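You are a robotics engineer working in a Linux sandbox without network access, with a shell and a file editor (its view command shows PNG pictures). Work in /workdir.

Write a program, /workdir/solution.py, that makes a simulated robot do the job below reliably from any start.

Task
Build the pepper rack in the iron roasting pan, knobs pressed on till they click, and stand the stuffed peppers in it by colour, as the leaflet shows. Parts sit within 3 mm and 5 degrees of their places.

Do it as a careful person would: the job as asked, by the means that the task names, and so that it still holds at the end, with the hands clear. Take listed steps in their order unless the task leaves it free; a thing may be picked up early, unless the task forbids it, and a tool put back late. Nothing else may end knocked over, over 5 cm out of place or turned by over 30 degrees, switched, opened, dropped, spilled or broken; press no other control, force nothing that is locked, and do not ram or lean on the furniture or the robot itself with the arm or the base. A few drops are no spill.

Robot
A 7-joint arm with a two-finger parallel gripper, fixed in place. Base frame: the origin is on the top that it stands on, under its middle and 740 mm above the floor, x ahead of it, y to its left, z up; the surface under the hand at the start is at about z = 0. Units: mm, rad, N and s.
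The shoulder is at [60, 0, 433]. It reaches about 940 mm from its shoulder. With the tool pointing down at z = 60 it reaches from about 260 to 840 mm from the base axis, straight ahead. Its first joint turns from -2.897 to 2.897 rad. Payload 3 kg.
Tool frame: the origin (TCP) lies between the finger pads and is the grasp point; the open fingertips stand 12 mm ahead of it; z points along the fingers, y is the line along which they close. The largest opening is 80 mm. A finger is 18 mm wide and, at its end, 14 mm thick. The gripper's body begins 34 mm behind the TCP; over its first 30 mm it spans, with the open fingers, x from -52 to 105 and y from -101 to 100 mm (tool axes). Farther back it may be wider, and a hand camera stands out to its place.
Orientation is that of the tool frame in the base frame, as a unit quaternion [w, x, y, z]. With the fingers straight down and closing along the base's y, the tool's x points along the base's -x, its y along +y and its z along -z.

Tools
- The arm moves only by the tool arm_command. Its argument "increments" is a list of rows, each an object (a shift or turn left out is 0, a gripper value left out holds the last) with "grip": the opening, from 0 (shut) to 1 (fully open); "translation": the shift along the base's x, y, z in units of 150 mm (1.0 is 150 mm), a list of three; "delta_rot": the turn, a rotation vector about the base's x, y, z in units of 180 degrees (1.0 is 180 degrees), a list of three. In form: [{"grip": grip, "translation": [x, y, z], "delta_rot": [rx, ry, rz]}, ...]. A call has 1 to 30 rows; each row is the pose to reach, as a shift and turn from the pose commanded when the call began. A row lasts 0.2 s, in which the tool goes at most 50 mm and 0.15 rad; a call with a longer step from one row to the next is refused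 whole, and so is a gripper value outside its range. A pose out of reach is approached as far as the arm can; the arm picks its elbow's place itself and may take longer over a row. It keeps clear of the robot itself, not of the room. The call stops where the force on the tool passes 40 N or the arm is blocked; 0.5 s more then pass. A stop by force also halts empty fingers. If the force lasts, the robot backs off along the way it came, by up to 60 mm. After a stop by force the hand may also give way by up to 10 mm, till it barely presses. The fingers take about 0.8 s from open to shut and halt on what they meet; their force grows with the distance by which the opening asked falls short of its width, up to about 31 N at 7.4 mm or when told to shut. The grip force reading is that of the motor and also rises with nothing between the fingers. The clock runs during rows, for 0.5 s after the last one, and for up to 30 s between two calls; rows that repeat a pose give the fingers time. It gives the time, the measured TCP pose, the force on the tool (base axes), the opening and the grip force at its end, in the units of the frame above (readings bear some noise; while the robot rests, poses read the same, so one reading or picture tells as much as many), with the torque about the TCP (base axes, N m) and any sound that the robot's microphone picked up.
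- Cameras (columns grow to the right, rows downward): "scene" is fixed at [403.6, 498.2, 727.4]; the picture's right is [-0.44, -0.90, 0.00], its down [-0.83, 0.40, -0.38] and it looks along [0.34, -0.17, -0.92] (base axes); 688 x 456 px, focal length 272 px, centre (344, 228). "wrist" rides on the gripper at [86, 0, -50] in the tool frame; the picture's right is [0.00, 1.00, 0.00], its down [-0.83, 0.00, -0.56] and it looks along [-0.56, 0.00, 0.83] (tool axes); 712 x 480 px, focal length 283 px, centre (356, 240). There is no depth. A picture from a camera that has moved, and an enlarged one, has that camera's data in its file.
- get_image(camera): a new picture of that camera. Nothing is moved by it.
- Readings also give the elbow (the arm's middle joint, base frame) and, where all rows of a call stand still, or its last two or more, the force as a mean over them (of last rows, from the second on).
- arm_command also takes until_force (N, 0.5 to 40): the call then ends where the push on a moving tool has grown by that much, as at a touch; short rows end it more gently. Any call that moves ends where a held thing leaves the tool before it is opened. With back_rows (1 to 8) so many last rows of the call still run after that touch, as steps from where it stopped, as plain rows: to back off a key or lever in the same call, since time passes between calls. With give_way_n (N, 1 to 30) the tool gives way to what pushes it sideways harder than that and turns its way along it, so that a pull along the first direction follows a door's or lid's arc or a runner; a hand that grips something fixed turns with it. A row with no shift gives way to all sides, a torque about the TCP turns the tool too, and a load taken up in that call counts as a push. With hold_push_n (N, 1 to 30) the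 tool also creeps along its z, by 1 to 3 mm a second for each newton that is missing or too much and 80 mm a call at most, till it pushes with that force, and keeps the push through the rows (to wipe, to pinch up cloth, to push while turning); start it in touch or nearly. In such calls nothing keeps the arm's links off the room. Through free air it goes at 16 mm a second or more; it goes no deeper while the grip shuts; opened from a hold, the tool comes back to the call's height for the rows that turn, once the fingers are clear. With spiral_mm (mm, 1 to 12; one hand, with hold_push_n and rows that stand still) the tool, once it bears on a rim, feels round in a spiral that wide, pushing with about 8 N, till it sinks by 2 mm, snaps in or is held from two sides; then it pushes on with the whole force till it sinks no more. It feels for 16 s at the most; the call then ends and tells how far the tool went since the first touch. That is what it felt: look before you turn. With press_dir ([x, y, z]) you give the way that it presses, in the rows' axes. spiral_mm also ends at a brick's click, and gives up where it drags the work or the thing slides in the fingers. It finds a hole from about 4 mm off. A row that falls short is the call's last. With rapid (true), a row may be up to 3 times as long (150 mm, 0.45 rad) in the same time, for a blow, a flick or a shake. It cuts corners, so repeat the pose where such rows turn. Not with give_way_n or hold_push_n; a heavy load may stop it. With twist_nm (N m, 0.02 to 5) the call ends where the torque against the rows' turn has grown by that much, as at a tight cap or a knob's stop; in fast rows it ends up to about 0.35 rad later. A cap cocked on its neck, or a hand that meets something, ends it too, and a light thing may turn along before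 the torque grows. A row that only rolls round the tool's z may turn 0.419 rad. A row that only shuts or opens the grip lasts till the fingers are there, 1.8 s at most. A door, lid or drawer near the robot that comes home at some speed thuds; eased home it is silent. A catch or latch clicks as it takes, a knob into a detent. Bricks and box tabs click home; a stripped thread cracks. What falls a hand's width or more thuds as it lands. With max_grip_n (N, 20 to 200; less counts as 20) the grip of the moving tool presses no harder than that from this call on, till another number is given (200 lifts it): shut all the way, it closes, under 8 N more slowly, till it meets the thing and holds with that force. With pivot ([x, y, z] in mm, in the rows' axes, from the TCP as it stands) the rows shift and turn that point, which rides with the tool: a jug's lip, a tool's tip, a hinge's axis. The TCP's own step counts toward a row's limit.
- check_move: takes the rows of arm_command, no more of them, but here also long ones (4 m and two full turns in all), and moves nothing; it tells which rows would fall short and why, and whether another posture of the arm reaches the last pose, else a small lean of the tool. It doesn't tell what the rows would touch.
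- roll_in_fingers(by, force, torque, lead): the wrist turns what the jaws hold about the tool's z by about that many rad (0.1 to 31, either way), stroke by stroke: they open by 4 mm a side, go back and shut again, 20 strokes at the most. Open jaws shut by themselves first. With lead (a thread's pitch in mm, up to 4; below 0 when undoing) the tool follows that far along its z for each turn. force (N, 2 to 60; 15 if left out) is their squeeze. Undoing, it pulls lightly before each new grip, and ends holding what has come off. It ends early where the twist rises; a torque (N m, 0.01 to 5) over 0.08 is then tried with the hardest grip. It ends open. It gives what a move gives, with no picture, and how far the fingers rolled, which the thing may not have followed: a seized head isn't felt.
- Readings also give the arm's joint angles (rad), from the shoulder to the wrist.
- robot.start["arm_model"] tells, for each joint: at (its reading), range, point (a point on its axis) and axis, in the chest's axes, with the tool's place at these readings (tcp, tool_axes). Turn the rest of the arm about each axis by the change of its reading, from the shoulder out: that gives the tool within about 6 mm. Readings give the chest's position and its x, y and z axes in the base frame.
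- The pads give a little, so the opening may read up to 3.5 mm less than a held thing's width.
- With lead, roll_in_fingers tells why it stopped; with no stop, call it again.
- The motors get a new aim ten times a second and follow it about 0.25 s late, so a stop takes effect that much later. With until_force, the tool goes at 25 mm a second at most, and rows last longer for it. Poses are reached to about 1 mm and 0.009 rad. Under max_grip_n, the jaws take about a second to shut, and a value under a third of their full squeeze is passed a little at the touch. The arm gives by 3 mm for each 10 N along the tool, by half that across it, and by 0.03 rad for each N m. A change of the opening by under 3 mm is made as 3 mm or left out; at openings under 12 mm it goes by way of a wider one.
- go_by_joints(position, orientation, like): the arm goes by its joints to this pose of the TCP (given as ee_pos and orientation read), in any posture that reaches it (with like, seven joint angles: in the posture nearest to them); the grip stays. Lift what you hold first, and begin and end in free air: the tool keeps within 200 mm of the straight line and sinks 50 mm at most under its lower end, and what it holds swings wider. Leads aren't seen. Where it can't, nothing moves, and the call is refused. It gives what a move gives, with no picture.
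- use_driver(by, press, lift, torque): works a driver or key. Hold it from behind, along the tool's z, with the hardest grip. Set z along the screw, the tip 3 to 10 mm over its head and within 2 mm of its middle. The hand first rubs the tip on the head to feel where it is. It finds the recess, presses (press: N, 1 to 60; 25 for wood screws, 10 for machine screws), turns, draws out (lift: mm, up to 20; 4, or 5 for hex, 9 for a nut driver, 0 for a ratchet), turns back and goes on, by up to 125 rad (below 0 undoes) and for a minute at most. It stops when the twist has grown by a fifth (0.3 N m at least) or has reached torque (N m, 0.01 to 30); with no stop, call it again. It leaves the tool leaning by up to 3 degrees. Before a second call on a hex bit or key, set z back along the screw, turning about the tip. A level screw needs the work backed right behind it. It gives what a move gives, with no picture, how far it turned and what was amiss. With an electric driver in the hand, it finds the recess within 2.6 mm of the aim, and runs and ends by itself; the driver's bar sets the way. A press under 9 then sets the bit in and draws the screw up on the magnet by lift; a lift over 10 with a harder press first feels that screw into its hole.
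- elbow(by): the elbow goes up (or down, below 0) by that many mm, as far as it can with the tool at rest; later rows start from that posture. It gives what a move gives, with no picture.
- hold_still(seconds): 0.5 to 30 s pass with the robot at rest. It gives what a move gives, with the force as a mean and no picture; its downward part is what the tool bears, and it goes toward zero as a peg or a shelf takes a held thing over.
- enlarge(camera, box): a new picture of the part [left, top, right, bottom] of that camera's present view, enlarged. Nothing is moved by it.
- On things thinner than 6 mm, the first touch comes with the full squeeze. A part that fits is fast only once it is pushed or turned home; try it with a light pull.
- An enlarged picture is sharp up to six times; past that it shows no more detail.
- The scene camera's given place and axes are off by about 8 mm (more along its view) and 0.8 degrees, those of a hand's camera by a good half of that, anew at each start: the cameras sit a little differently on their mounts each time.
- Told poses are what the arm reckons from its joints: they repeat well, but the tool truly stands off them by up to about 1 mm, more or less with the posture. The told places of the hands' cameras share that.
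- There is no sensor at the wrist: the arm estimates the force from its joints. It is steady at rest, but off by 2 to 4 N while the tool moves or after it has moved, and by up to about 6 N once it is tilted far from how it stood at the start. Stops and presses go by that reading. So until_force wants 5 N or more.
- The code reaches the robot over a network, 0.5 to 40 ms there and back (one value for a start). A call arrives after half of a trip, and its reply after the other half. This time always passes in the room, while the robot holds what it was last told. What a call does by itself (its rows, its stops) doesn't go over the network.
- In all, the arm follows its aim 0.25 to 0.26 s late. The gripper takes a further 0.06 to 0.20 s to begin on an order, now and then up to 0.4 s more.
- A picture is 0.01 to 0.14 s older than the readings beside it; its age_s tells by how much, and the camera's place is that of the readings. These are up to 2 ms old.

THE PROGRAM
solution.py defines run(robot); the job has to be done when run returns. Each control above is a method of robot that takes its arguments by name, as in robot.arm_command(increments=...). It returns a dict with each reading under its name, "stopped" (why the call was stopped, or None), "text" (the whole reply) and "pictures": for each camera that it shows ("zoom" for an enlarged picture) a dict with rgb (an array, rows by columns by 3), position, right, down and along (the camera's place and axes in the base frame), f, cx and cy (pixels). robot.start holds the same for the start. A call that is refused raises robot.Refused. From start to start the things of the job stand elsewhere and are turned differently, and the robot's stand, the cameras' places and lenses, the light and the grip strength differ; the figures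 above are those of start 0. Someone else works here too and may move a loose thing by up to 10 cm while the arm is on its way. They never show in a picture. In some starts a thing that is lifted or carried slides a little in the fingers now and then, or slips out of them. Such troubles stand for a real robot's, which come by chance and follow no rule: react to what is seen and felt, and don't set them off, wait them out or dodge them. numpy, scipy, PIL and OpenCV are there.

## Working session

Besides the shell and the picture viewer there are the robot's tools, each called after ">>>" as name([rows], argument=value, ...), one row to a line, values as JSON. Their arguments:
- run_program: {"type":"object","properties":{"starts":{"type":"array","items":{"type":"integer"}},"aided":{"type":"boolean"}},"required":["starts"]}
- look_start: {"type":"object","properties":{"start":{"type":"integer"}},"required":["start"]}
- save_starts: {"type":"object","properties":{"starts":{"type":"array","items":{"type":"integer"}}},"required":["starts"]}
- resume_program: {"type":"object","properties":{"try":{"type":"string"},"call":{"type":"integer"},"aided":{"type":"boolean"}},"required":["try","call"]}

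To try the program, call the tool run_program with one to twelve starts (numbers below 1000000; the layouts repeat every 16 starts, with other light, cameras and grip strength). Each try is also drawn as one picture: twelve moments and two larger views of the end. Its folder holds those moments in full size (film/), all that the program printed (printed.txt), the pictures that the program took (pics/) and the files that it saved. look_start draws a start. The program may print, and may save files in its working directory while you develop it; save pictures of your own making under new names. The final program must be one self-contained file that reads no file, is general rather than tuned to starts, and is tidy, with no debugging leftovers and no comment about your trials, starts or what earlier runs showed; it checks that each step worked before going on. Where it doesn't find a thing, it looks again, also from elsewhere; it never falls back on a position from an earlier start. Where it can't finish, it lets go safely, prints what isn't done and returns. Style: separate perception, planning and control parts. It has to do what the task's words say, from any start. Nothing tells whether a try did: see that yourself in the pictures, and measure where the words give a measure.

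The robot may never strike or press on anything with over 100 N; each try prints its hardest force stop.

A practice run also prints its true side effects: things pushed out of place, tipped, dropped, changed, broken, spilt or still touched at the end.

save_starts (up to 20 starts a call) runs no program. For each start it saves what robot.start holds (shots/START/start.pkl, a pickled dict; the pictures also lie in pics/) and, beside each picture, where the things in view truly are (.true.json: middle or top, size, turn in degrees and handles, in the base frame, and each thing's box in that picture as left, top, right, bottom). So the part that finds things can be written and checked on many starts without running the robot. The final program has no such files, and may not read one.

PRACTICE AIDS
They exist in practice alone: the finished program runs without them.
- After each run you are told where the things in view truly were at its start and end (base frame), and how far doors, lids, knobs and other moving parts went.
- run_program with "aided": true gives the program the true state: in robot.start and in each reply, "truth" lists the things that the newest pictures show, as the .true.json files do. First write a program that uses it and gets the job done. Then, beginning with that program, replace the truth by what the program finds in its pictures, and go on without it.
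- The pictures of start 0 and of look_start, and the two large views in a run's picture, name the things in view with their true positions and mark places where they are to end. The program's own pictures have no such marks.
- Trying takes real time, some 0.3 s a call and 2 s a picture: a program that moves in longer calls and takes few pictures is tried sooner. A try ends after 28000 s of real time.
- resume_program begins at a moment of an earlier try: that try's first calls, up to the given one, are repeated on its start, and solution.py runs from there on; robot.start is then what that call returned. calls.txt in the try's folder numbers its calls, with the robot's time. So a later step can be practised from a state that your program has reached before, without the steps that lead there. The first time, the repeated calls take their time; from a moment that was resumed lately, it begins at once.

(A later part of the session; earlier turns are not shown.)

```bash
cd /workdir; ls; wc -l src/*; cat mk.sh; cat src/00_head.py src/10_geometry.py
```

```text
__pycache__
dev
m0.png
m1.png
m2.png
m3.png
mk.sh
mont.py
pics
runs
shots
solution.py
src
start0
   23 src/00_head.py
  136 src/10_geometry.py
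  291 src/20_things.py
  238 src/30_perception.py
  227 src/40_planning.py
  139 src/50_control.py
  258 src/60_job.py
 1312 total
#!/bin/bash
cd /workdir; cat src/*.py "$@" > solution.py; python -m py_compile solution.py && wc -l solution.py
"""Build the pepper rack in the roasting pan and stand the stuffed peppers in it.

The leaflet's steps: two legs into the pan's slots, the holed plate onto their pins, a knob pressed
onto each pin, then the yellow peppers into the middle row, the green ones into the inner holes of
the outer rows and the red ones into the corners.

Units are mm, rad and N. A pose is a 4x4 matrix, in the base frame unless it is said otherwise.
Parts of the program: geometry, the things of the job, perception, planning, control, the job.
"""
import copy
from dataclasses import dataclass, field

import cv2
import numpy as np
from scipy import ndimage
from scipy.optimize import least_squares, linear_sum_assignment
from scipy.spatial.transform import Rotation


class Setback(Exception):
    """A step did not work out; it may be tried again after a fresh look."""


# ======================================================================================= geometry

inverse = np.linalg.inv
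norm = np.linalg.norm
POINTING_DOWN = np.diag([-1.0, 1.0, -1.0])


def frame(position=(0, 0, 0), turn=(0, 0, 0)):
    """The pose with this origin and rotation vector."""
    pose = np.eye(4)
    pose[:3, :3] = Rotation.from_rotvec(turn).as_matrix()
    pose[:3, 3] = position
    return pose


def level(x=0.0, y=0.0, z=0.0, yaw=0.0):
    """An upright pose."""
    return frame((x, y, z), (0, 0, yaw))


def raised(pose, height):
    return level(z=height) @ pose


def transform(pose, points):
    """Points (M, 3) under one pose, or under each of a stack of poses."""
    moved = np.asarray(points, float) @ np.swapaxes(pose[..., :3, :3], -1, -2)
    return moved + (pose[:3, 3] if pose.ndim == 2 else pose[:, None, :3, 3])


def turn_between(start, end):
    """The rotation vector that takes one pose's axes to another's."""
    return Rotation.from_matrix(end[..., :3, :3] @ np.swapaxes(start[..., :3, :3], -1, -2)).as_rotvec()


def yaw_of(pose):
    return np.arctan2(pose[1, 0], pose[0, 0])


def tilt_of(pose):
    return np.arccos(np.clip(pose[2, 2], -1, 1))


def tool_pose(position, heading, lean=0.0, roll=0.0):
    """A tool pose, or a stack of them. The hand camera looks towards the heading, and a lean
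    below zero raises it."""
    angles = np.stack(np.broadcast_arrays(heading, np.negative(lean), roll), -1)
    pose = np.zeros(angles.shape[:-1] + (4, 4))
    pose[..., :3, :3] = Rotation.from_euler("ZYX", angles).as_matrix() @ POINTING_DOWN
    pose[..., :3, 3] = position
    pose[..., 3, 3] = 1
    return pose


def tool_angles(pose):
    """Heading, lean and roll of a tool pose, or of a stack of them."""
    heading, pitch, roll = Rotation.from_matrix(pose[..., :3, :3] @ POINTING_DOWN).as_euler("ZYX").T
    return heading, -pitch, roll


def wrap(angle, middle=0.0):
    return (angle - middle + np.pi) % (2 * np.pi) - np.pi + middle


def grid(centre, radius, step):
    """The points of a square grid that lie within a circle."""
    ticks = np.arange(-(radius // step), radius // step + 1) * step
    offsets = np.stack(np.meshgrid(ticks, ticks), -1).reshape(-1, 2)
    return offsets[norm(offsets, axis=1) <= radius] + np.asarray(centre[:2])


def outline(half_x, half_y, corner, z):
    """The vertices of a level rounded rectangle, counter-clockwise."""
    angles = np.linspace(0, 2 * np.pi, 48, endpoint=False) + np.pi / 48
    rays = np.stack([np.cos(angles), np.sin(angles)], 1)
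    points = np.sign(rays) * [half_x - corner, half_y - corner] + corner * rays
    return np.c_[points, np.full(len(points), z)]


def circle(radius, z, centre=(0, 0)):
    return outline(radius, radius, radius, z) + [centre[0], centre[1], 0]


def along(loop, count, measure=None):
    """Evenly spaced points on a closed polygon, with their unit tangents. The spacing is taken on
    `measure`, the same polygon in other coordinates, where that is given."""
    measure = loop if measure is None else measure
    lengths = norm(np.roll(measure, -1, 0) - measure, axis=1) + 1e-9
    ends = np.cumsum(lengths)
    stations = (np.arange(count) + 0.5) * ends[-1] / count
    side = np.searchsorted(ends, stations)
    steps = (np.roll(loop, -1, 0) - loop)[side]
    points = loop[side] + steps * (1 - (ends[side] - stations) / lengths[side])[:, None]
    return points, steps / (norm(steps, axis=1, keepdims=True) + 1e-9)


def turned_body(profile):
    """Surface points of a round body from its (height, radius) profile."""
    return np.concatenate([circle(radius, height) for height, radius in profile])


class Block:
    """A box with rounded upright edges: the stand-in for a solid in tests of clearance."""

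    def __init__(self, xs, ys, zs, corner=0.0, pose=np.eye(4)):
        spans = np.sort([xs, ys, zs], axis=1)
        self.half = (spans[:, 1] - spans[:, 0]) / 2
        self.pose = pose @ frame(spans.mean(1))
        self.corner = corner

    def under(self, pose):
        block = copy.copy(self)
        block.pose = pose @ self.pose
        return block

    def distance(self, points):
        local = np.abs((points - self.pose[:3, 3]) @ self.pose[:3, :3]) - self.half
        x, y = local[..., 0] + self.corner, local[..., 1] + self.corner
        side = np.hypot(np.maximum(x, 0), np.maximum(y, 0)) + np.minimum(np.maximum(x, y), 0) - self.corner
        end = local[..., 2]
        return np.hypot(np.maximum(side, 0), np.maximum(end, 0)) + np.minimum(np.maximum(side, end), 0)

    def surface(self, spacing):
        ticks = [np.linspace(-half, half, int(np.ceil(2 * half / spacing)) + 1) for half in self.half]
        points = np.stack(np.meshgrid(*ticks), -1).reshape(-1, 3)
        points = points[np.isclose(np.abs(points), self.half).any(1)]
        core = np.clip(points[:, :2], self.corner - self.half[:2], self.half[:2] - self.corner)
        beyond = points[:, :2] - core
        points[:, :2] = core + beyond * np.minimum(1, self.corner / (norm(beyond, axis=1, keepdims=True) + 1e-9))
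        return transform(self.pose, points)


def post(radius, zs, x=0.0, y=0.0):
    return Block((x - radius, x + radius), (y - radius, y + radius), zs, corner=radius)
```

```bash
cd /workdir; cat src/20_things.py
```

```text
# ========================================================================== the things of the job

PAN_FLOOR, PLATE_TOP, PIN_X = 5.0, 2.7, 114.0
RACK_HEIGHT = PAN_FLOOR + 40.0
HOLES = {"yellow": [(-50, 0), (0, 0), (50, 0)],
         "green": [(x, y) for x in (-25, 25) for y in (-44, 44)],
         "red": [(x, y) for x in (-75, 75) for y in (-44, 44)]}
ALL_HOLES = [hole for holes in HOLES.values() for hole in holes]
PEPPER_PROFILE = [(0, 4), (5, 6.3), (10, 8), (20, 10.6), (30, 12.2), (40, 13.3), (50, 14), (60, 14.2),
                  (64, 14), (67, 13), (69, 10.5), (70, 8)]
KNOB_CAP = [(19.5, 13), (21, 14), (27.3, 14), (29, 13.6), (30.4, 12.6), (31.5, 11.2), (32.2, 9.5), (32.4, 8)]
KNOB_STEM = [(0, 11.9), (19.5, 11.9)]

# Cues weigh the logarithms of red, green and blue so that a thing scores higher than what is beside it.
BRIGHT, DARK, STEEL, BLUE, BROWN = (0.2, 0.3, 0.5), (-0.33, -0.33, -0.33), (-0.7, 0, 1), (0, 0, 1), (1, -1, 0)


class Rim:
    """Sharp edges on the top of a thing, as loops that have the material on their left."""

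    def __init__(self, loops, count, cue, sunk=False):
        self.points, self.tangents = map(np.concatenate, zip(*[along(loop, count) for loop in loops]))
        self.cue, self.sunk = cue, sunk

    def trace(self, pose, view):
        """Points and tangents of the edges that show. A hole's far rim merges with its wall."""
        if not self.sunk:
            return self.points, self.tangents
        sight = transform(inverse(pose), view.eye) - self.points
        facing = self.tangents[:, 1] * sight[:, 0] - self.tangents[:, 0] * sight[:, 1]
        near = facing < 0.1 * np.abs(sight[:, 2])
        return self.points[near], self.tangents[near]


class Silhouette:
    """The outline of a thing made of convex pieces, each given by its surface points."""

    def __init__(self, pieces, count, cue=None):
        self.pieces, self.count, self.cue = pieces, count, cue

    def trace(self, pose, view):
        pixels = [view.project(transform(pose, piece)).astype(np.float32) for piece in self.pieces]
        corners = [cv2.convexHull(uv, clockwise=True, returnPoints=False)[:, 0] for uv in pixels]
        traced = []
        for own, piece in enumerate(self.pieces):
            points, tangents = along(piece[corners[own]], self.count, pixels[own][corners[own]])
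            outer = np.ones(len(points), bool)
            for other in set(range(len(self.pieces))) - {own}:
                polygon = pixels[other][corners[other]]
                outer &= [cv2.pointPolygonTest(polygon, tuple(uv), True) < -1
                          for uv in view.project(transform(pose, points)).tolist()]
            traced.append((points[outer], tangents[outer]))
        return tuple(map(np.concatenate, zip(*traced)))


class Probes:
    """Pairs of spots, one on a thing and one beside it, by whose contrast it is searched for."""

    def __init__(self, loops, count, gap, cue, scale=0.25):
        points, tangents = map(np.concatenate, zip(*[along(loop, count) for loop in loops]))
        outward = np.cross(tangents, (0, 0, 1))
        self.spots = np.stack([points - gap * outward, points + gap * outward])
        self.gap, self.cue, self.scale = gap, cue, scale


@dataclass(eq=False)
class Grasp:
    """A way to hold a part: the tool's pose in the part's frame, and the fingers' opening before it
    is taken, on it and to let it go."""
    tool: np.ndarray
    opening: float
    width: float
    release: float
    cost: float


@dataclass(eq=False)
class Kind:
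    """What is known of one kind of thing. Its frame is upright, with the origin at its foot."""
    name: str
    blocks: list
    pieces: list
    edges: list
    probes: Probes
    rest_height: float = 0.0
    round: bool = False
    edges_in_hand: list = field(default_factory=list)
    grasps: list = field(default_factory=list)
    holder: list = field(default_factory=list)
    hover: float = 70.0
    squeeze: float = 200.0
    push: float = 10.0

    @property
    def turns(self):
        """The turns about its upright axis that leave it as it is."""
        return np.array([level(yaw=yaw) for yaw in np.arange(0, 2 * np.pi - 0.01, np.pi / 12 if self.round else np.pi)])

    @property
    def middle(self):
        heights = np.concatenate(self.pieces)[:, 2]
        return np.array([0, 0, (heights.min() + heights.max()) / 2])


def box_corners(xs, ys, zs):
    return np.array([(x, y, z) for x in xs for y in ys for z in zs], float)


def grasps_at(point, headings, leans, openings, cost=0.0):
    """Grasps about one point; the more the hand leans, the more it costs."""
    return [Grasp(tool_pose(point, np.radians(heading), np.radians(lean)), *openings, cost + abs(lean) / 25)
            for heading in headings for lean in leans]


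def hole_loops(z):
    return [circle(15.85, z, hole)[::-1] for hole in ALL_HOLES]


def make_pan():
    wall = np.concatenate([outline(134, 79, 11.5, 0), outline(135, 80, 12.4, 16.3), outline(134, 79, 11.4, 18.7),
                           outline(131.8, 76.8, 9.2, 20)])
    blocks = [Block((-135, 135), (-80, 80), (0, PAN_FLOOR), corner=12)]
    for side in (-1, 1):
        blocks += [Block((-135, 135), (72 * side, 80 * side), (0, 20)),
                   Block((104 * side, 135 * side), (-80, 80), (0, 20))]
    return Kind("pan", blocks, [wall], [Silhouette([wall], 160, DARK)],
                Probes([outline(135, 80, 12, 17)], 48, 10, DARK))


def make_leaflet():
    """An A3 card that leans back on a prop; the origin is the middle of its lower edge."""
    slope = frame(turn=(np.radians(60), 0, 0))
    sheet = outline(210, 148.5, 0.5, 0) + (0, 148.5, 0)
    probes = Probes([sheet], 48, 18, BRIGHT)
    probes.spots = transform(slope, probes.spots.reshape(-1, 3)).reshape(2, -1, 3)
    blocks = [Block((-214, 214), (-3, 301), (-25, 3), pose=slope), Block((-214, 214), (120, 200), (0, 200)),
              Block((-214, 214), (45, 120), (0, 75))]
    return Kind("leaflet", blocks, [transform(slope, sheet)], [Rim([transform(slope, sheet)], 140, BRIGHT)], probes)


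def make_leg():
    body = box_corners((-4, 4), (-55, 55), (0, 40))
    pin = turned_body([(40, 4), (55, 4), (60, 1.7)])
    face = outline(3.45, 54.4, 0.1, 40)
    openings, leans = (28, 8, 24), (0, -15, -30, -42, 15)
    grasps = grasps_at((0, 0, 35), [90], leans, openings) + grasps_at((0, 0, 43), [90], leans, openings, cost=0.8)
    for shift in (-25, 25):
        grasps += grasps_at((0, shift, 36), [90], leans, openings, cost=1.5)
    grasps += grasps_at((0, 0, 54), range(0, 180, 15), [0], openings, cost=3.0)
    grasps += grasps_at((0, 0, 56), range(0, 180, 15), [-15, -30], openings, cost=3.0)
    return Kind("leg", [Block((-4, 4), (-55, 55), (0, 40)), post(4, (40, 60))], [body, pin],
                [Rim([face], 160, STEEL)], Probes([face], 32, 3.6, STEEL, 0.15), rest_height=8.0,
                edges_in_hand=[Silhouette([body, pin], 120)], grasps=grasps,
                holder=[Block((-10, 10), (-62, 62), (-8, 16))])


def make_plate():
    spans = [((-128, 128), (-68, 68), (0, PLATE_TOP))]
    spans += [((-128, 128), (65 * side, 68 * side), (0, 13)) for side in (-1, 1)]
    grasps = grasps_at((0, 0, 3), [90], [0], (80, 68.5, 80)) + grasps_at((0, 0, 4), [90], [-10], (80, 68.5, 80), 1.0)
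    for shift in (-25, 25):
        grasps += grasps_at((shift, 0, 4), [90], (0, -10, -18), (35, 18.5, 33), cost=2.5)
    return Kind("plate", [Block(*span) for span in spans], [box_corners(*span) for span in spans],
                [Rim(hole_loops(PLATE_TOP), 32, BLUE, sunk=True)], Probes(hole_loops(PLATE_TOP), 5, 7, BLUE),
                rest_height=22.0, edges_in_hand=[Rim(hole_loops(PLATE_TOP), 48, None, sunk=True)], grasps=grasps,
                holder=[Block((78 * side, 104 * side), (-80, 80), (-22, 0)) for side in (-1, 1)], hover=65.0)


def make_knob():
    pieces = [turned_body(KNOB_CAP), turned_body(KNOB_STEM)]
    return Kind("knob", [post(14, (0, 32))], pieces, [Silhouette(pieces, 60)],
                Probes([circle(14.5, 27)], 12, 6.5, BROWN, 0.15), rest_height=8.0, round=True,
                edges_in_hand=[Silhouette(pieces, 80)],
                grasps=grasps_at((0, 0, 25), [0], (0, -12, -24, -36), (46, 27, 40)))


def make_pepper():
    body, filling = turned_body(PEPPER_PROFILE), circle(8.3, 68.8)
    grasps = grasps_at((0, 0, 62), [0], (0, -12, -24, -32), (39, 27, 34))
    grasps += grasps_at((0, 0, 66), [0], (0, -12, -24, -32), (39, 27, 34), cost=1.0)
    return Kind("pepper", [post(14.3, (0, 66)), post(12, (66, 70))], [body], [Rim([filling], 40, BLUE)],
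                Probes([filling], 12, 3.2, BLUE, 0.5), rest_height=5.0, round=True,
                edges_in_hand=[Silhouette([body], 140), Rim([filling], 60, BLUE)], grasps=grasps,
                holder=[post(42, (-5, 30))], hover=85.0, squeeze=20.0, push=6.0)


PAN, LEAFLET, LEG, PLATE, KNOB, PEPPER = (make() for make in (make_pan, make_leaflet, make_leg, make_plate,
                                                              make_knob, make_pepper))
RACK_HOLES = Rim(hole_loops(RACK_HEIGHT + PLATE_TOP), 32, BLUE, sunk=True)

# The leaflet's steps: the kind of part, its colour, and its seats in the pan's frame.
STEPS = [(LEG, None, [level(x, 0, PAN_FLOOR) for x in (-PIN_X, PIN_X)]),
         (PLATE, None, [level(0, 0, RACK_HEIGHT)]),
         (KNOB, None, [level(x, 0, RACK_HEIGHT + 3) for x in (-PIN_X, PIN_X)])]
STEPS += [(PEPPER, colour, [level(x, y, PAN_FLOOR) for x, y in holes]) for colour, holes in HOLES.items()]

# The table, and the robot's own platform, column and pole.
STAND = [Block((-195, 153), (-122, 222), (0, 102)), post(82, (0, 420), x=60), post(45, (0, 900), x=-150, y=170)]
STAND_PIECES = [box_corners((-195, 153), (-122, 222), (65, 102)), turned_body([(100, 80), (240, 80)]) + (60, 0, 0)]
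TABLE = Block((-2000, 2000), (-2000, 2000), (-200, 0))


def finger_spans(opening):
    """The pads and shanks of the fingers in the tool's frame."""
    spans = []
    for side in (-1, 1):
        face = side * opening / 2
        spans += [((-9, 9), (face, face + side * 14.5), (-8, 12)),
                  ((-9, 9), (face + side * 4, face + side * 18), (-13, -8)),
                  ((-9, 9), (face + side * 6, face + side * 22), (-19, -13)),
                  ((-10, 10), (face + side * 6, face + side * 27), (-36, -19))]
    return spans


HAND = [Block((-22, 22), (-101, 101), (-50, -35), corner=15), Block((-30, 30), (-101, 101), (-100, -50), corner=20),
        Block((-52, -20), (-20, 20), (-88, -43.5)),
        Block((-16, 16), (-17, 17), (-32, -3), pose=frame((86, 0, -50), (0, np.radians(-34), 0))),
        Block((20, 100), (-10, 10), (-110, -70)), post(48, (-250, -100))]


@dataclass(eq=False)
class Thing:
    kind: Kind
    pose: np.ndarray
    colour: str = None
    seat: np.ndarray = None

    @property
    def name(self):
        return f"{self.colour} {self.kind.name}" if self.colour else self.kind.name

    @property
    def middle(self):
        return transform(self.pose, self.kind.middle)

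    def blocks(self):
        return [block.under(self.pose) for block in self.kind.blocks]

    def pieces(self):
        return [transform(self.pose, piece) for piece in self.kind.pieces]


@dataclass(eq=False)
class Spot:
    """A place for a part, as a pose in the frame of the thing that it belongs to."""
    owner: Thing
    offset: np.ndarray

    @property
    def pose(self):
        return self.owner.pose @ self.offset


class World:
    """Where the program believes that things are."""

    def __init__(self):
        self.pan = None
        self.leaflet = None
        self.loose = []
        self.built = []
        self.holders = {}

    def things(self, *left_out):
        known = [self.pan, self.leaflet] + self.loose + self.built
        return [thing for thing in known if thing is not None and thing not in left_out]

    def obstacles(self, *left_out):
        blocks = [block for thing in self.things(*left_out) for block in thing.blocks()]
        return [TABLE] + STAND + blocks + [block for holder in self.holders.values() for block in holder]

    def screens(self, *left_out):
        """The convex pieces that may hide things from a camera."""
        return STAND_PIECES + [piece for thing in self.things(*left_out) for piece in thing.pieces()]

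    def supply(self, kind, colour=None):
        return [part for part in self.loose if part.kind is kind and colour in (None, part.colour)]

    def note_holder(self, part):
        self.holders[part] = [block.under(part.pose) for block in part.kind.holder]

    def move_pan(self, pose):
        self.pan.pose = pose
        for part in self.built:
            part.pose = pose @ part.seat

    @property
    def rack_edges(self):
        return PAN.edges + [RACK_HOLES] * any(part.kind is PLATE for part in self.built)
```

```bash
cd /workdir; cat src/30_perception.py
```

```text
# ===================================================================================== perception

# How far a fitted pose may go from its first guess: shifts along and turns about three axes.
SLIDING = (20, 20, 0, 0, 0, 0.2)
SHIFTING = (20, 20, 0, 0, 0, 0)
MOUNT_ERROR = (4, 4, 8, 0.015, 0.015, 0.015)
FIXED = (0, 0, 0, 0, 0, 0)
DEVC = []  # DEV
SKIN_SHADES = {"yellow": (-0.1, -0.25, -1.2), "red": (-0.35, -1.6, -1.5), "green": (-1.4, -1.05, -1.6), None: (0, 0, 0)}


def camera_pose(picture):
    """The told pose of a picture's camera: x right, y down, z along its view."""
    axes = np.array([picture["right"], picture["down"], picture["along"]], float).T
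    return frame(picture["position"], Rotation.from_matrix(axes).as_rotvec())


class Camera:
    def __init__(self, mount):
        self.mount = mount


class View:
    """A picture, with the pose of its camera's carrier and a mask of the parts that can be used."""

    def __init__(self, picture, camera, carrier):
        self.rgb = np.asarray(picture["rgb"], np.uint8)
        self.focal, self.centre = picture["f"], np.array([picture["cx"], picture["cy"]]) - 0.5
        self.camera, self.carrier = camera, carrier
        self.mask = np.zeros(self.rgb.shape[:2], np.uint8)
        self.mask[3:-3, 3:-3] = 1

    @property
    def pose(self):
        return self.carrier @ self.camera.mount

    @property
    def eye(self):
        return self.pose[:3, 3]

    def project(self, points, mount_error=np.eye(4)):
        local = transform(inverse(self.pose @ mount_error), points)
        return self.centre + self.focal * local[..., :2] / np.maximum(local[..., 2:], 5)

    def scale_at(self, point):
        """Pixels per mm."""
        return self.focal / max(transform(inverse(self.pose), point)[2], 20)

    def without(self, pieces, above=-np.inf):
        """This view, less what these convex pieces hide of things at or below a height."""
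        view = copy.copy(self)
        view.mask = self.mask.copy()
        for piece in pieces:
            if piece[:, 2].max() > above + 2 and (transform(inverse(self.pose), piece)[:, 2] > 5).any():
                pixels = np.clip(self.project(np.maximum(piece, (-np.inf, -np.inf, above))), -2e4, 2e4)
                polygon = cv2.convexHull(pixels.astype(np.int32))
                cv2.fillConvexPoly(view.mask, polygon, 0)
                cv2.polylines(view.mask, [polygon], True, 0, 7)
        return view

    def lookup(self, image, pixels):
        height, width = self.mask.shape
        return image[np.clip(pixels[..., 1] + 0.5, 0, height - 1).astype(int),
                     np.clip(pixels[..., 0] + 0.5, 0, width - 1).astype(int)]

    def shows(self, points):
        return self.lookup(self.mask, self.project(points)) > 0

    def tone(self, cue):
        """The cue's value in each pixel, or NaN where the view can't be used."""
        tone = np.log(cv2.GaussianBlur(self.rgb.astype(np.float32), (0, 0), 0.7) + 10) @ np.float32(cue)
        return np.where(self.mask > 0, tone, np.float32(np.nan))


@dataclass
class Fit:
    """A fitted pose, the share of the edge points in view that bear it out, and how many those are."""
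    pose: np.ndarray
    support: float
    count: int
    mount_error: np.ndarray = None


def match_edge(edge, pose, view, screens, reach):
    """Look across a modelled edge, up to `reach` mm, for the step in the picture that it belongs to.
    Gives the model's points in view, the pixels found for them (NaN: none) and the edge's normals."""
    points, tangents = edge.trace(pose, view)
    placed = transform(pose, points)
    shown = view.without(screens, placed[:, 2].mean()).shows(placed) if len(points) else []
    if not np.any(shown):
        return np.zeros((0, 3)), np.zeros((0, 2)), np.zeros((0, 2))
    points, tangents, placed = points[shown], tangents[shown], placed[shown]
    pixels = view.project(placed)
    direction = view.project(transform(pose, points + 0.05 * tangents)) - pixels
    direction /= norm(direction, axis=1, keepdims=True) + 1e-12
    normals = direction[:, ::-1] * (-1, 1)

    span = max(2.0, reach * view.scale_at(placed.mean(0)))
    steps = np.arange(-span - 3, span + 3.01, 0.5)
    profiles = 0
    for aside in (-1, 0, 1):
        spots = np.float32(pixels[:, None] + steps[:, None] * normals[:, None] + aside * direction[:, None])
        profiles += (cv2.remap(view.rgb, spots, None, cv2.INTER_CUBIC, borderMode=cv2.BORDER_REPLICATE) / 255) ** 2.2 / 3
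    slopes = ndimage.gaussian_filter1d(profiles, 1.8, axis=1, order=1)
    slopes /= ndimage.gaussian_filter1d(profiles, 8, axis=1) + 0.004
    response = norm(slopes, axis=2) / 1.7 if edge.cue is None else -slopes @ edge.cue
    peaks = (response >= np.roll(response, 1, 1)) & (response > np.roll(response, -1, 1)) & (np.abs(steps) <= span)
    merit = np.where(peaks & (response > 0.012), response * np.exp(-0.5 * (steps / span) ** 2), 0)
    best = np.clip(merit.argmax(1), 1, len(steps) - 2)
    offsets = np.where(merit.max(1) > 0, steps[best], np.nan)

    # The dividing by brightness pulls a peak to its dark side; the plain slope tells where the step is.
    rows = np.arange(len(points))[:, None]
    plain = ndimage.gaussian_filter1d(profiles, 1.8, axis=1, order=1)
    plain = np.einsum("psc,pc->ps", plain, slopes[rows[:, 0], best])
    near = np.clip(best[:, None] + np.arange(-3, 4), 1, len(steps) - 2)
    top = near[rows[:, 0], plain[rows, near].argmax(1)]
    before, at, after = plain[rows, top[:, None] + (-1, 0, 1)].T
    offsets += steps[top] - steps[best] + np.clip(0.25 * (before - after) / np.minimum(before - 2 * at + after, -1e-12), -0.5, 0.5)
    return points, pixels + offsets[:, None] * normals, normals


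def fit(edges, guess, views, screens=(), freedom=SLIDING, slack=4.0, pivot=None, mount_freedom=FIXED):
    """Move a pose till its edges lie on those in the views. It shifts along and turns about the axes
    of `pivot` (upright through its origin by default), and may be `slack` mm off at first."""
    pivot = level(*guess[:3, 3]) if pivot is None else pivot
    spread = np.r_[freedom, mount_freedom].astype(float)
    free = spread > 0

    def poses(values):
        change = np.zeros(12)
        change[free] = values * spread[free]
        return pivot @ frame(change[:3], change[3:6]) @ inverse(pivot) @ guess, frame(change[6:9], change[9:])

    def misses(values, matches):
        pose, mount_error = poses(values)
        return [((view.project(transform(pose, points), mount_error) - found) * normals).sum(1)
                for view, (points, found, normals) in matches]

    def residuals(values, matches):
        return np.r_[np.nan_to_num(np.concatenate(misses(values, matches))), 0.5 * values]

    values = np.zeros(free.sum())
    rounds = [slack] + [reach for reach in (8, 4, 2, 1) if reach < slack] + [1]
    for reach in rounds:
        pose, mount_error = poses(values)
        adjusted = [copy.copy(view) for view in views]
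        for view in adjusted:
            view.camera = Camera(view.camera.mount @ mount_error)
        matches = [(view, match_edge(edge, pose, seen, screens, reach))
                   for view, seen in zip(views, adjusted) for edge in edges]
        scale = np.mean([view.scale_at(pose[:3, 3]) for view in views])
        values = least_squares(residuals, values, args=(matches,), loss="cauchy",
                               f_scale=max(0.5, reach * scale / 4), max_nfev=12).x
    pose, mount_error = poses(values)
    close = np.concatenate([np.abs(miss) < max(1.0, 0.5 * view.scale_at(pose[:3, 3]))
                            for miss, (view, _) in zip(misses(values, matches), matches)])
    return Fit(pose, close.mean() if len(close) else 0.0, int(close.sum()), mount_error)


def contrast(probes, tones, pose, shifts, stride=1):
    """How well the probes tell a thing from its surroundings (up to 1), for each level shift of a pose."""
    spots = transform(pose, probes.spots[:, ::stride].reshape(-1, 3))
    total, count = 0.0, 0.25 * len(spots) / 2
    for view, tone in tones:
        to_camera = inverse(view.pose)
        local = np.float32(transform(to_camera, spots)) + np.float32(shifts @ to_camera[:3, :2].T)[:, None]
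        pixels = np.float32(view.centre) + view.focal * local[..., :2] / np.maximum(local[..., 2:], 5)
        on, beside = np.split(view.lookup(tone, pixels), 2, axis=1)
        votes = np.tanh((on - beside) / probes.scale)
        total, count = total + np.nansum(votes, axis=1), count + np.isfinite(votes).sum(1)
    return total / count


def search(probes, views, screens, stance, centres, yaws, count=1, apart=20.0):
    """The best few (score, pose) among a stance turned to each yaw and shifted to each centre."""
    height = transform(stance, probes.spots[0])[:, 2].mean()
    tones = [(view, view.without(screens, height).tone(probes.cue)) for view in views]
    centres = centres[np.any([view.shows(np.c_[centres, np.full(len(centres), height)]) for view in views], axis=0)]
    if not len(centres):
        return []
    candidates = []
    for yaw in yaws:
        turned = level(yaw=yaw) @ stance
        rough = contrast(probes, tones, turned, centres, stride=max(1, probes.spots.shape[1] // 7))
        likely = centres[np.argsort(-rough)[:max(100, len(centres) // 40)]]
        candidates.append(np.c_[contrast(probes, tones, turned, likely), likely, np.full(len(likely), yaw)])
    candidates, best = np.concatenate(candidates), []
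    while len(candidates) and len(best) < count:
        score, x, y, yaw = candidates[candidates[:, 0].argmax()]
        best.append((score, level(x, y, 0, yaw) @ stance))
        candidates = candidates[norm(candidates[:, 1:3] - (x, y), axis=1) > apart]
    return best


def colour_at(views, points):
    """The median logarithms of red, green and blue at these points."""
    samples = np.concatenate([view.lookup(view.rgb, view.project(points))[view.shows(points)] for view in views])
    return np.median(np.log(samples + 10.0), axis=0) if len(samples) else np.zeros(3)


def pepper_colour(views, pose):
    """The skin's colour, judged against the pepper's own pale filling; None if it isn't a pepper's."""
    skin, filling = (colour_at(views, transform(pose, circle(radius, 68))) for radius in (11.5, 4))
    distances = {name: norm(skin - filling - shade) for name, shade in SKIN_SHADES.items()}
    name = min(distances, key=distances.get)
    DEVC.append((skin - filling).round(2))  # DEV
    return name if distances[name] < 0.9 else None


def locate(kind, guess, views, screens, slack=4.0, mount_freedom=FIXED):
    """Fit an upright thing near a guess."""
    return fit(kind.edges, guess, views, screens, SHIFTING if kind.round else SLIDING, slack, mount_freedom=mount_freedom)


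def find(kind, views, world, centre, radius, count=1, mount_freedom=FIXED):
    """Up to `count` upright things of a kind within a circle, the clearest first, each with its fit."""
    gap, size = kind.probes.gap, norm(kind.probes.spots[0, :, :2], axis=1).max()
    yaws = [0.0] if kind.round else np.arange(0, 2 * np.pi if kind is LEAFLET else np.pi, 1.2 * gap / size)
    screens, centres = world.screens(), grid(centre, radius, 0.8 * gap)
    for block in STAND + [block for thing in world.things() for block in thing.blocks()]:
        centres = centres[block.distance(np.c_[centres, np.full(len(centres), kind.rest_height + 20)]) > 0]
    rated = []
    for score, pose in search(kind.probes, views, screens, level(z=kind.rest_height), centres, yaws, 2 * count + 2):
        if score > 0.4:
            result = locate(kind, pose, views, screens, 1.2 * gap, mount_freedom)
            rated.append((score * result.support, Thing(kind, result.pose), result))
    found = []
    print(kind.name, [(round(float(m), 2), round(float(f.support), 2), *t.pose[:2, 3].round().astype(int).tolist()) for m, t, f in rated][:count + 3])  # DEV
    for merit, thing, result in sorted(rated, key=lambda entry: -entry[0]):
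        if kind is PEPPER:
            thing.colour = pepper_colour(views, thing.pose)
        if merit > 0.3 and (kind is not PEPPER or thing.colour) \
                and all(norm(thing.middle - other.middle) > 25 for other, _ in found):
            found.append((thing, result))
    return found[:count]
```

```bash
cd /workdir; cat src/40_planning.py
```

```text
# ======================================================================================= planning

SHOULDER = np.array([60.0, 0.0])
CEILING = 260.0
ROW_SHIFT, ROW_TURN = 44.0, 0.135


def polar(pose):
    """A tool pose, or a stack of them, as azimuth, radius, height, heading from the azimuth, lean and roll.
    The heading is counted within the last joint's range."""
    offset = pose[..., :2, 3] - SHOULDER
    azimuth = np.arctan2(offset[..., 1], offset[..., 0])
    heading, lean, roll = tool_angles(pose)
    return np.stack([azimuth, norm(offset, axis=-1), pose[..., 2, 3], wrap(heading - azimuth, np.pi / 4), lean, roll], -1)


def from_polar(values):
    azimuth, radius, height, heading, lean, roll = np.asarray(values, float).T
    position = np.stack([SHOULDER[0] + radius * np.cos(azimuth), SHOULDER[1] + radius * np.sin(azimuth), height], -1)
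    return tool_pose(position, azimuth + heading, lean, roll)


def sweep(corners, density=1):
    """Tool poses, a row apart, along arcs about the shoulder through these polar corners."""
    poses = []
    for start, end in zip(corners, corners[1:]):
        fine = from_polar(np.linspace(start, end, 41))
        rows = np.r_[0, np.cumsum(np.maximum(norm(np.diff(fine[:, :3, 3], axis=0), axis=1) / ROW_SHIFT,
                                             norm(turn_between(fine[:-1], fine[1:]), axis=1) / ROW_TURN))]
        if rows[-1] > 1e-3:
            stations = np.linspace(0, rows[-1], int(np.ceil(rows[-1] * density)) + 1)[1:]
            shares = np.interp(np.r_[stations, rows[-1]], rows, np.linspace(0, 1, 41))
            poses += list(from_polar(start + shares[:, None] * (end - start)))
    return np.array(poses) if poses else from_polar(corners[-1:])


class Kinematics:
    """The arm's chain of joints, from the model that comes with the start."""

    def __init__(self, start):
        model, chest = start["arm_model"], np.asarray(start["chest position"])
        self.zero = np.array(model["at"])
        self.low, self.high = np.array(model["range"]).T + [[0.02], [-0.02]]
        self.low[3] = 0.52
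        self.points = np.array(model["point"]) + chest
        self.axes = np.array(model["axis"]) / norm(model["axis"], axis=1, keepdims=True)
        self.tool = frame(model["tcp"] + chest, Rotation.from_matrix(np.transpose(model["tool_axes"])).as_rotvec())

    def forward(self, angles):
        """The tool's poses, and points on the joints' axes with these axes, for a stack of postures."""
        carried = np.tile(np.eye(4), (len(angles), 1, 1))
        points, axes = [], []
        for point, axis, turns in zip(self.points, self.axes, (angles - self.zero).T):
            points.append(carried[:, :3, :3] @ point + carried[:, :3, 3])
            axes.append(carried[:, :3, :3] @ axis)
            joint = np.tile(np.eye(4), (len(angles), 1, 1))
            joint[:, :3, :3] = Rotation.from_rotvec(turns[:, None] * axis).as_matrix()
            joint[:, :3, 3] = point - joint[:, :3, :3] @ point
            carried = carried @ joint
        return carried @ self.tool, np.stack(points, 1), np.stack(axes, 1)

    def solve(self, poses):
        """Postures with the elbow up for a stack of tool poses, and which of the poses they reach."""
        azimuth, _, _, heading, _, _ = polar(poses).T
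        angles = np.tile([0, 0.4, 0, 2.2, 0, 0.5, 0], (len(poses), 1)).astype(float)
        angles[:, 0], angles[:, 6] = azimuth, -heading
        mobility = np.array([1, 1, 0.15, 1, 0.6, 1, 1])
        for _ in range(30):
            angles = np.clip(angles, self.low, self.high)
            tool, points, axes = self.forward(angles)
            error = np.c_[(poses - tool)[:, :3, 3] / 300, turn_between(tool, poses)]
            jacobian = np.concatenate([np.cross(axes, tool[:, None, :3, 3] - points) / 300, axes], 2) * mobility[:, None]
            jacobian[(angles <= self.low) | (angles >= self.high)] *= 0.3
            gram = np.swapaxes(jacobian, 1, 2) @ jacobian + 3e-4 * np.eye(6)
            step = (jacobian @ np.linalg.solve(gram, error[..., None]))[..., 0] * mobility
            angles = angles + step / np.maximum(1, np.abs(step).max(1, keepdims=True) / 0.4)
        return np.clip(angles, self.low, self.high), (norm(error, axis=1) < 0.004) & (np.abs(angles[:, 2]) < 0.9)


def clearance(points, blocks, enough=20.0):
    """For each set in a stack of point sets, its least distance from the blocks, up to `enough`."""
    least = np.full(points.shape[:2], enough)
    for block in blocks:
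        extent = np.abs(block.pose[:3, :3]) @ block.half + enough
        near = np.nonzero(points[..., 2] < block.pose[2, 3] + extent[2])
        candidates = points[near]
        inside = (np.abs(candidates[:, :2] - block.pose[:2, 3]) < extent[:2]).all(1)
        near = near[0][inside], near[1][inside]
        least[near] = np.minimum(least[near], block.distance(candidates[inside]))
    return least.min(1)


@dataclass
class Transfer:
    """One move of a part: where it goes, how it is held, and the tool's poses at both ends."""
    part: Thing
    spot: Spot
    grasp: Grasp
    pick: np.ndarray
    place: np.ndarray
    cost: float
    final: bool


class Planner:
    """Chooses grasps, viewpoints and routes that are in reach and clear of everything known."""

    def __init__(self, start, world):
        self.kinematics, self.world = Kinematics(start), world
        self.hand = np.concatenate([block.surface(15) for block in HAND])

    def room(self, poses, opening, obstacles, target=(), load=None):
        """The spare room of the hand and its load at each pose. Only the fingers may meet the target."""
        fingers = np.concatenate([Block(*span).surface(7) for span in finger_spans(opening)])
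        room = np.minimum(clearance(transform(poses, fingers), obstacles, 21) - 1,
                          clearance(transform(poses, self.hand), obstacles, 26) - 6)
        if len(target):
            room = np.where(clearance(transform(poses, self.hand), target) > 2, room, -1)
        if load is not None:
            room = np.minimum(room, clearance(transform(poses, load), obstacles))
        return room

    def strain(self, poses, obstacles):
        """A cost for the arm's posture at each pose; infinite out of reach, or with the forearm against something."""
        angles, reached = self.kinematics.solve(poses)
        _, points, _ = self.kinematics.forward(angles)
        forearm = points[:, 4, None] + np.linspace(0, 0.6, 5)[:, None] * (points[:, 3] - points[:, 4])[:, None]
        reached &= clearance(forearm, [block for block in obstacles if block not in STAND[1:]], 70) > 66
        spare = np.minimum(angles - self.kinematics.low, self.kinematics.high - angles).min(1)
        return np.where(reached, 1.5 * np.maximum(0, 1 - spare / 0.2) + 0.5 * np.abs(angles[:, 2]), np.inf)

    def cost(self, poses, opening, obstacles, target=(), hover=0.0, load=None, least_room=0.0):
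        """How awkward each pose is, with the way down to it from `hover` above."""
        room = self.room(poses, opening, obstacles, target, load)
        cost = np.where(room > least_room, 2.5 * np.maximum(0, 1 - room / 9) ** 2, np.inf)
        cost += 0.35 * np.abs(polar(poses)[:, 3])
        for height in {0.0, hover}:
            fine = np.isfinite(cost)
            if fine.any():
                cost[fine] += self.strain(raised(poses[fine], height), obstacles)
        return cost

    def options(self, part, pose, tools, opening):
        """Tool poses for a part that stands at `pose`, by way of holding it and by turn, with their costs."""
        kind = part.kind
        poses = pose @ kind.turns[None] @ np.asarray(tools)[:, None]
        target = [block.under(pose) for block in kind.blocks]
        cost = self.cost(poses.reshape(-1, 4, 4), opening, self.world.obstacles(part), target, kind.hover)
        return poses, cost.reshape(poses.shape[:2])

    def best_turns(self, part, pose, openings):
        """For each grasp of a part at `pose`, with the fingers so far open, the best tool pose and its cost."""
        grasps = part.kind.grasps
        best, costs = np.zeros((len(grasps), 4, 4)), np.zeros(len(grasps))
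        for opening in set(openings):
            group = np.flatnonzero(np.equal(openings, opening))
            poses, cost = self.options(part, pose, [grasps[index].tool for index in group], opening)
            best[group], costs[group] = poses[np.arange(len(group)), cost.argmin(1)], cost.min(1)
        return best, costs

    def picks(self, part, pose):
        return self.best_turns(part, pose, [grasp.opening for grasp in part.kind.grasps])

    def places(self, part, pose):
        return self.best_turns(part, pose, [grasp.release for grasp in part.kind.grasps])

    def transfers(self, parts, goals, stations):
        """The ways to get one of these like parts on towards its goal, best first. Parts and goals are paired so
        that all can be served, and an awkward goal goes first. A part that can't be taken straight to its
        goal is set down at a station, where it can be taken another way."""
        grasps = parts[0].kind.grasps
        own = np.array([grasp.cost for grasp in grasps])
        picks = [self.picks(part, part.pose) for part in parts]
        places = [self.places(parts[0], goal.pose) for goal in goals]

        def ways(part, pick, spot, place, final=True):
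            costs = own + pick[1] + place[1]
            return [Transfer(part, spot, grasps[index], pick[0][index], place[0][index], costs[index], final)
                    for index in np.argsort(costs) if np.isfinite(costs[index])]

        table = [[ways(part, pick, goal, place) for goal, place in zip(goals, places)] for part, pick in zip(parts, picks)]
        costs = np.array([[found[0].cost if found else 1000.0 for found in row] for row in table])
        pairs = sorted(zip(*linear_sum_assignment(costs)), key=lambda pair: -(own + places[pair[1]][1]).min())
        for row, column in pairs:
            yield from table[row][column]
            for part, pick in zip(parts, picks):
                for station in stations:
                    if (own + self.picks(part, station.pose)[1] + places[column][1]).min() < np.inf:
                        yield from ways(part, pick, station, self.places(part, station.pose), False)

    def viewpoints(self, target, distance, mount, opening, load=None, leans=(5, -10, -25, -40)):
        """Tool poses from which the hand camera looks at a point, with their costs."""
        headings, leans = np.meshgrid(np.radians(np.arange(0, 360, 15)), np.radians(leans))
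        poses = tool_pose((0, 0, 0), headings.ravel(), leans.ravel())
        poses[:, :3, 3] = target - transform(poses, transform(mount, [(0, -0.12 * distance, distance)]))[:, 0]
        cost = self.cost(poses, opening, self.world.obstacles(), load=load, least_room=15)
        return poses, np.where(poses[:, 2, 3] <= CEILING, cost, np.inf)

    def better_posture(self, pose, angles, opening, load=None):
        """The elbow drifts sideways in long moves. Gives the upright posture for this pose, if the arm is far
        from it and the hand has room to change over."""
        (upright,), (reached,) = self.kinematics.solve(pose[None])
        if reached and abs(angles[2]) - abs(upright[2]) > 0.3:
            poses, _, _ = self.kinematics.forward(np.linspace(angles, upright, 7))
            if self.room(poses, opening, self.world.obstacles(), load=load).min() > 12:
                return upright
        return None

    def routes(self, start, goal, opening, load=None):
        """Clear ways from one pose to another, as rows: straight on, or over things and by an easy radius."""
        obstacles = self.world.obstacles()
        needed = min(15.0, self.room(np.array([start, goal]), opening, obstacles, load=load).min()) - 1.5
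        first, last = polar(start), polar(goal)
        ways = [[first, last]]
        for rise in (0, 40, 90, 160):
            for radii in ((0, 2000), (300, 560), (340, 400)):
                upper = np.array([first, first, last, last])
                upper[:, 2] = min(max(first[2], last[2]) + rise, CEILING)
                upper[1:3, 1] = np.clip(upper[1:3, 1], *radii)
                ways += [[first, *upper, last], [first, *upper[1:3], last]]
        for corners in ways:
            poses = sweep(corners, density=2)
            if self.room(poses, opening, obstacles, load=load).min() >= needed \
                    and np.isfinite(self.strain(poses, obstacles)[1:]).all():
                yield sweep(corners)
```

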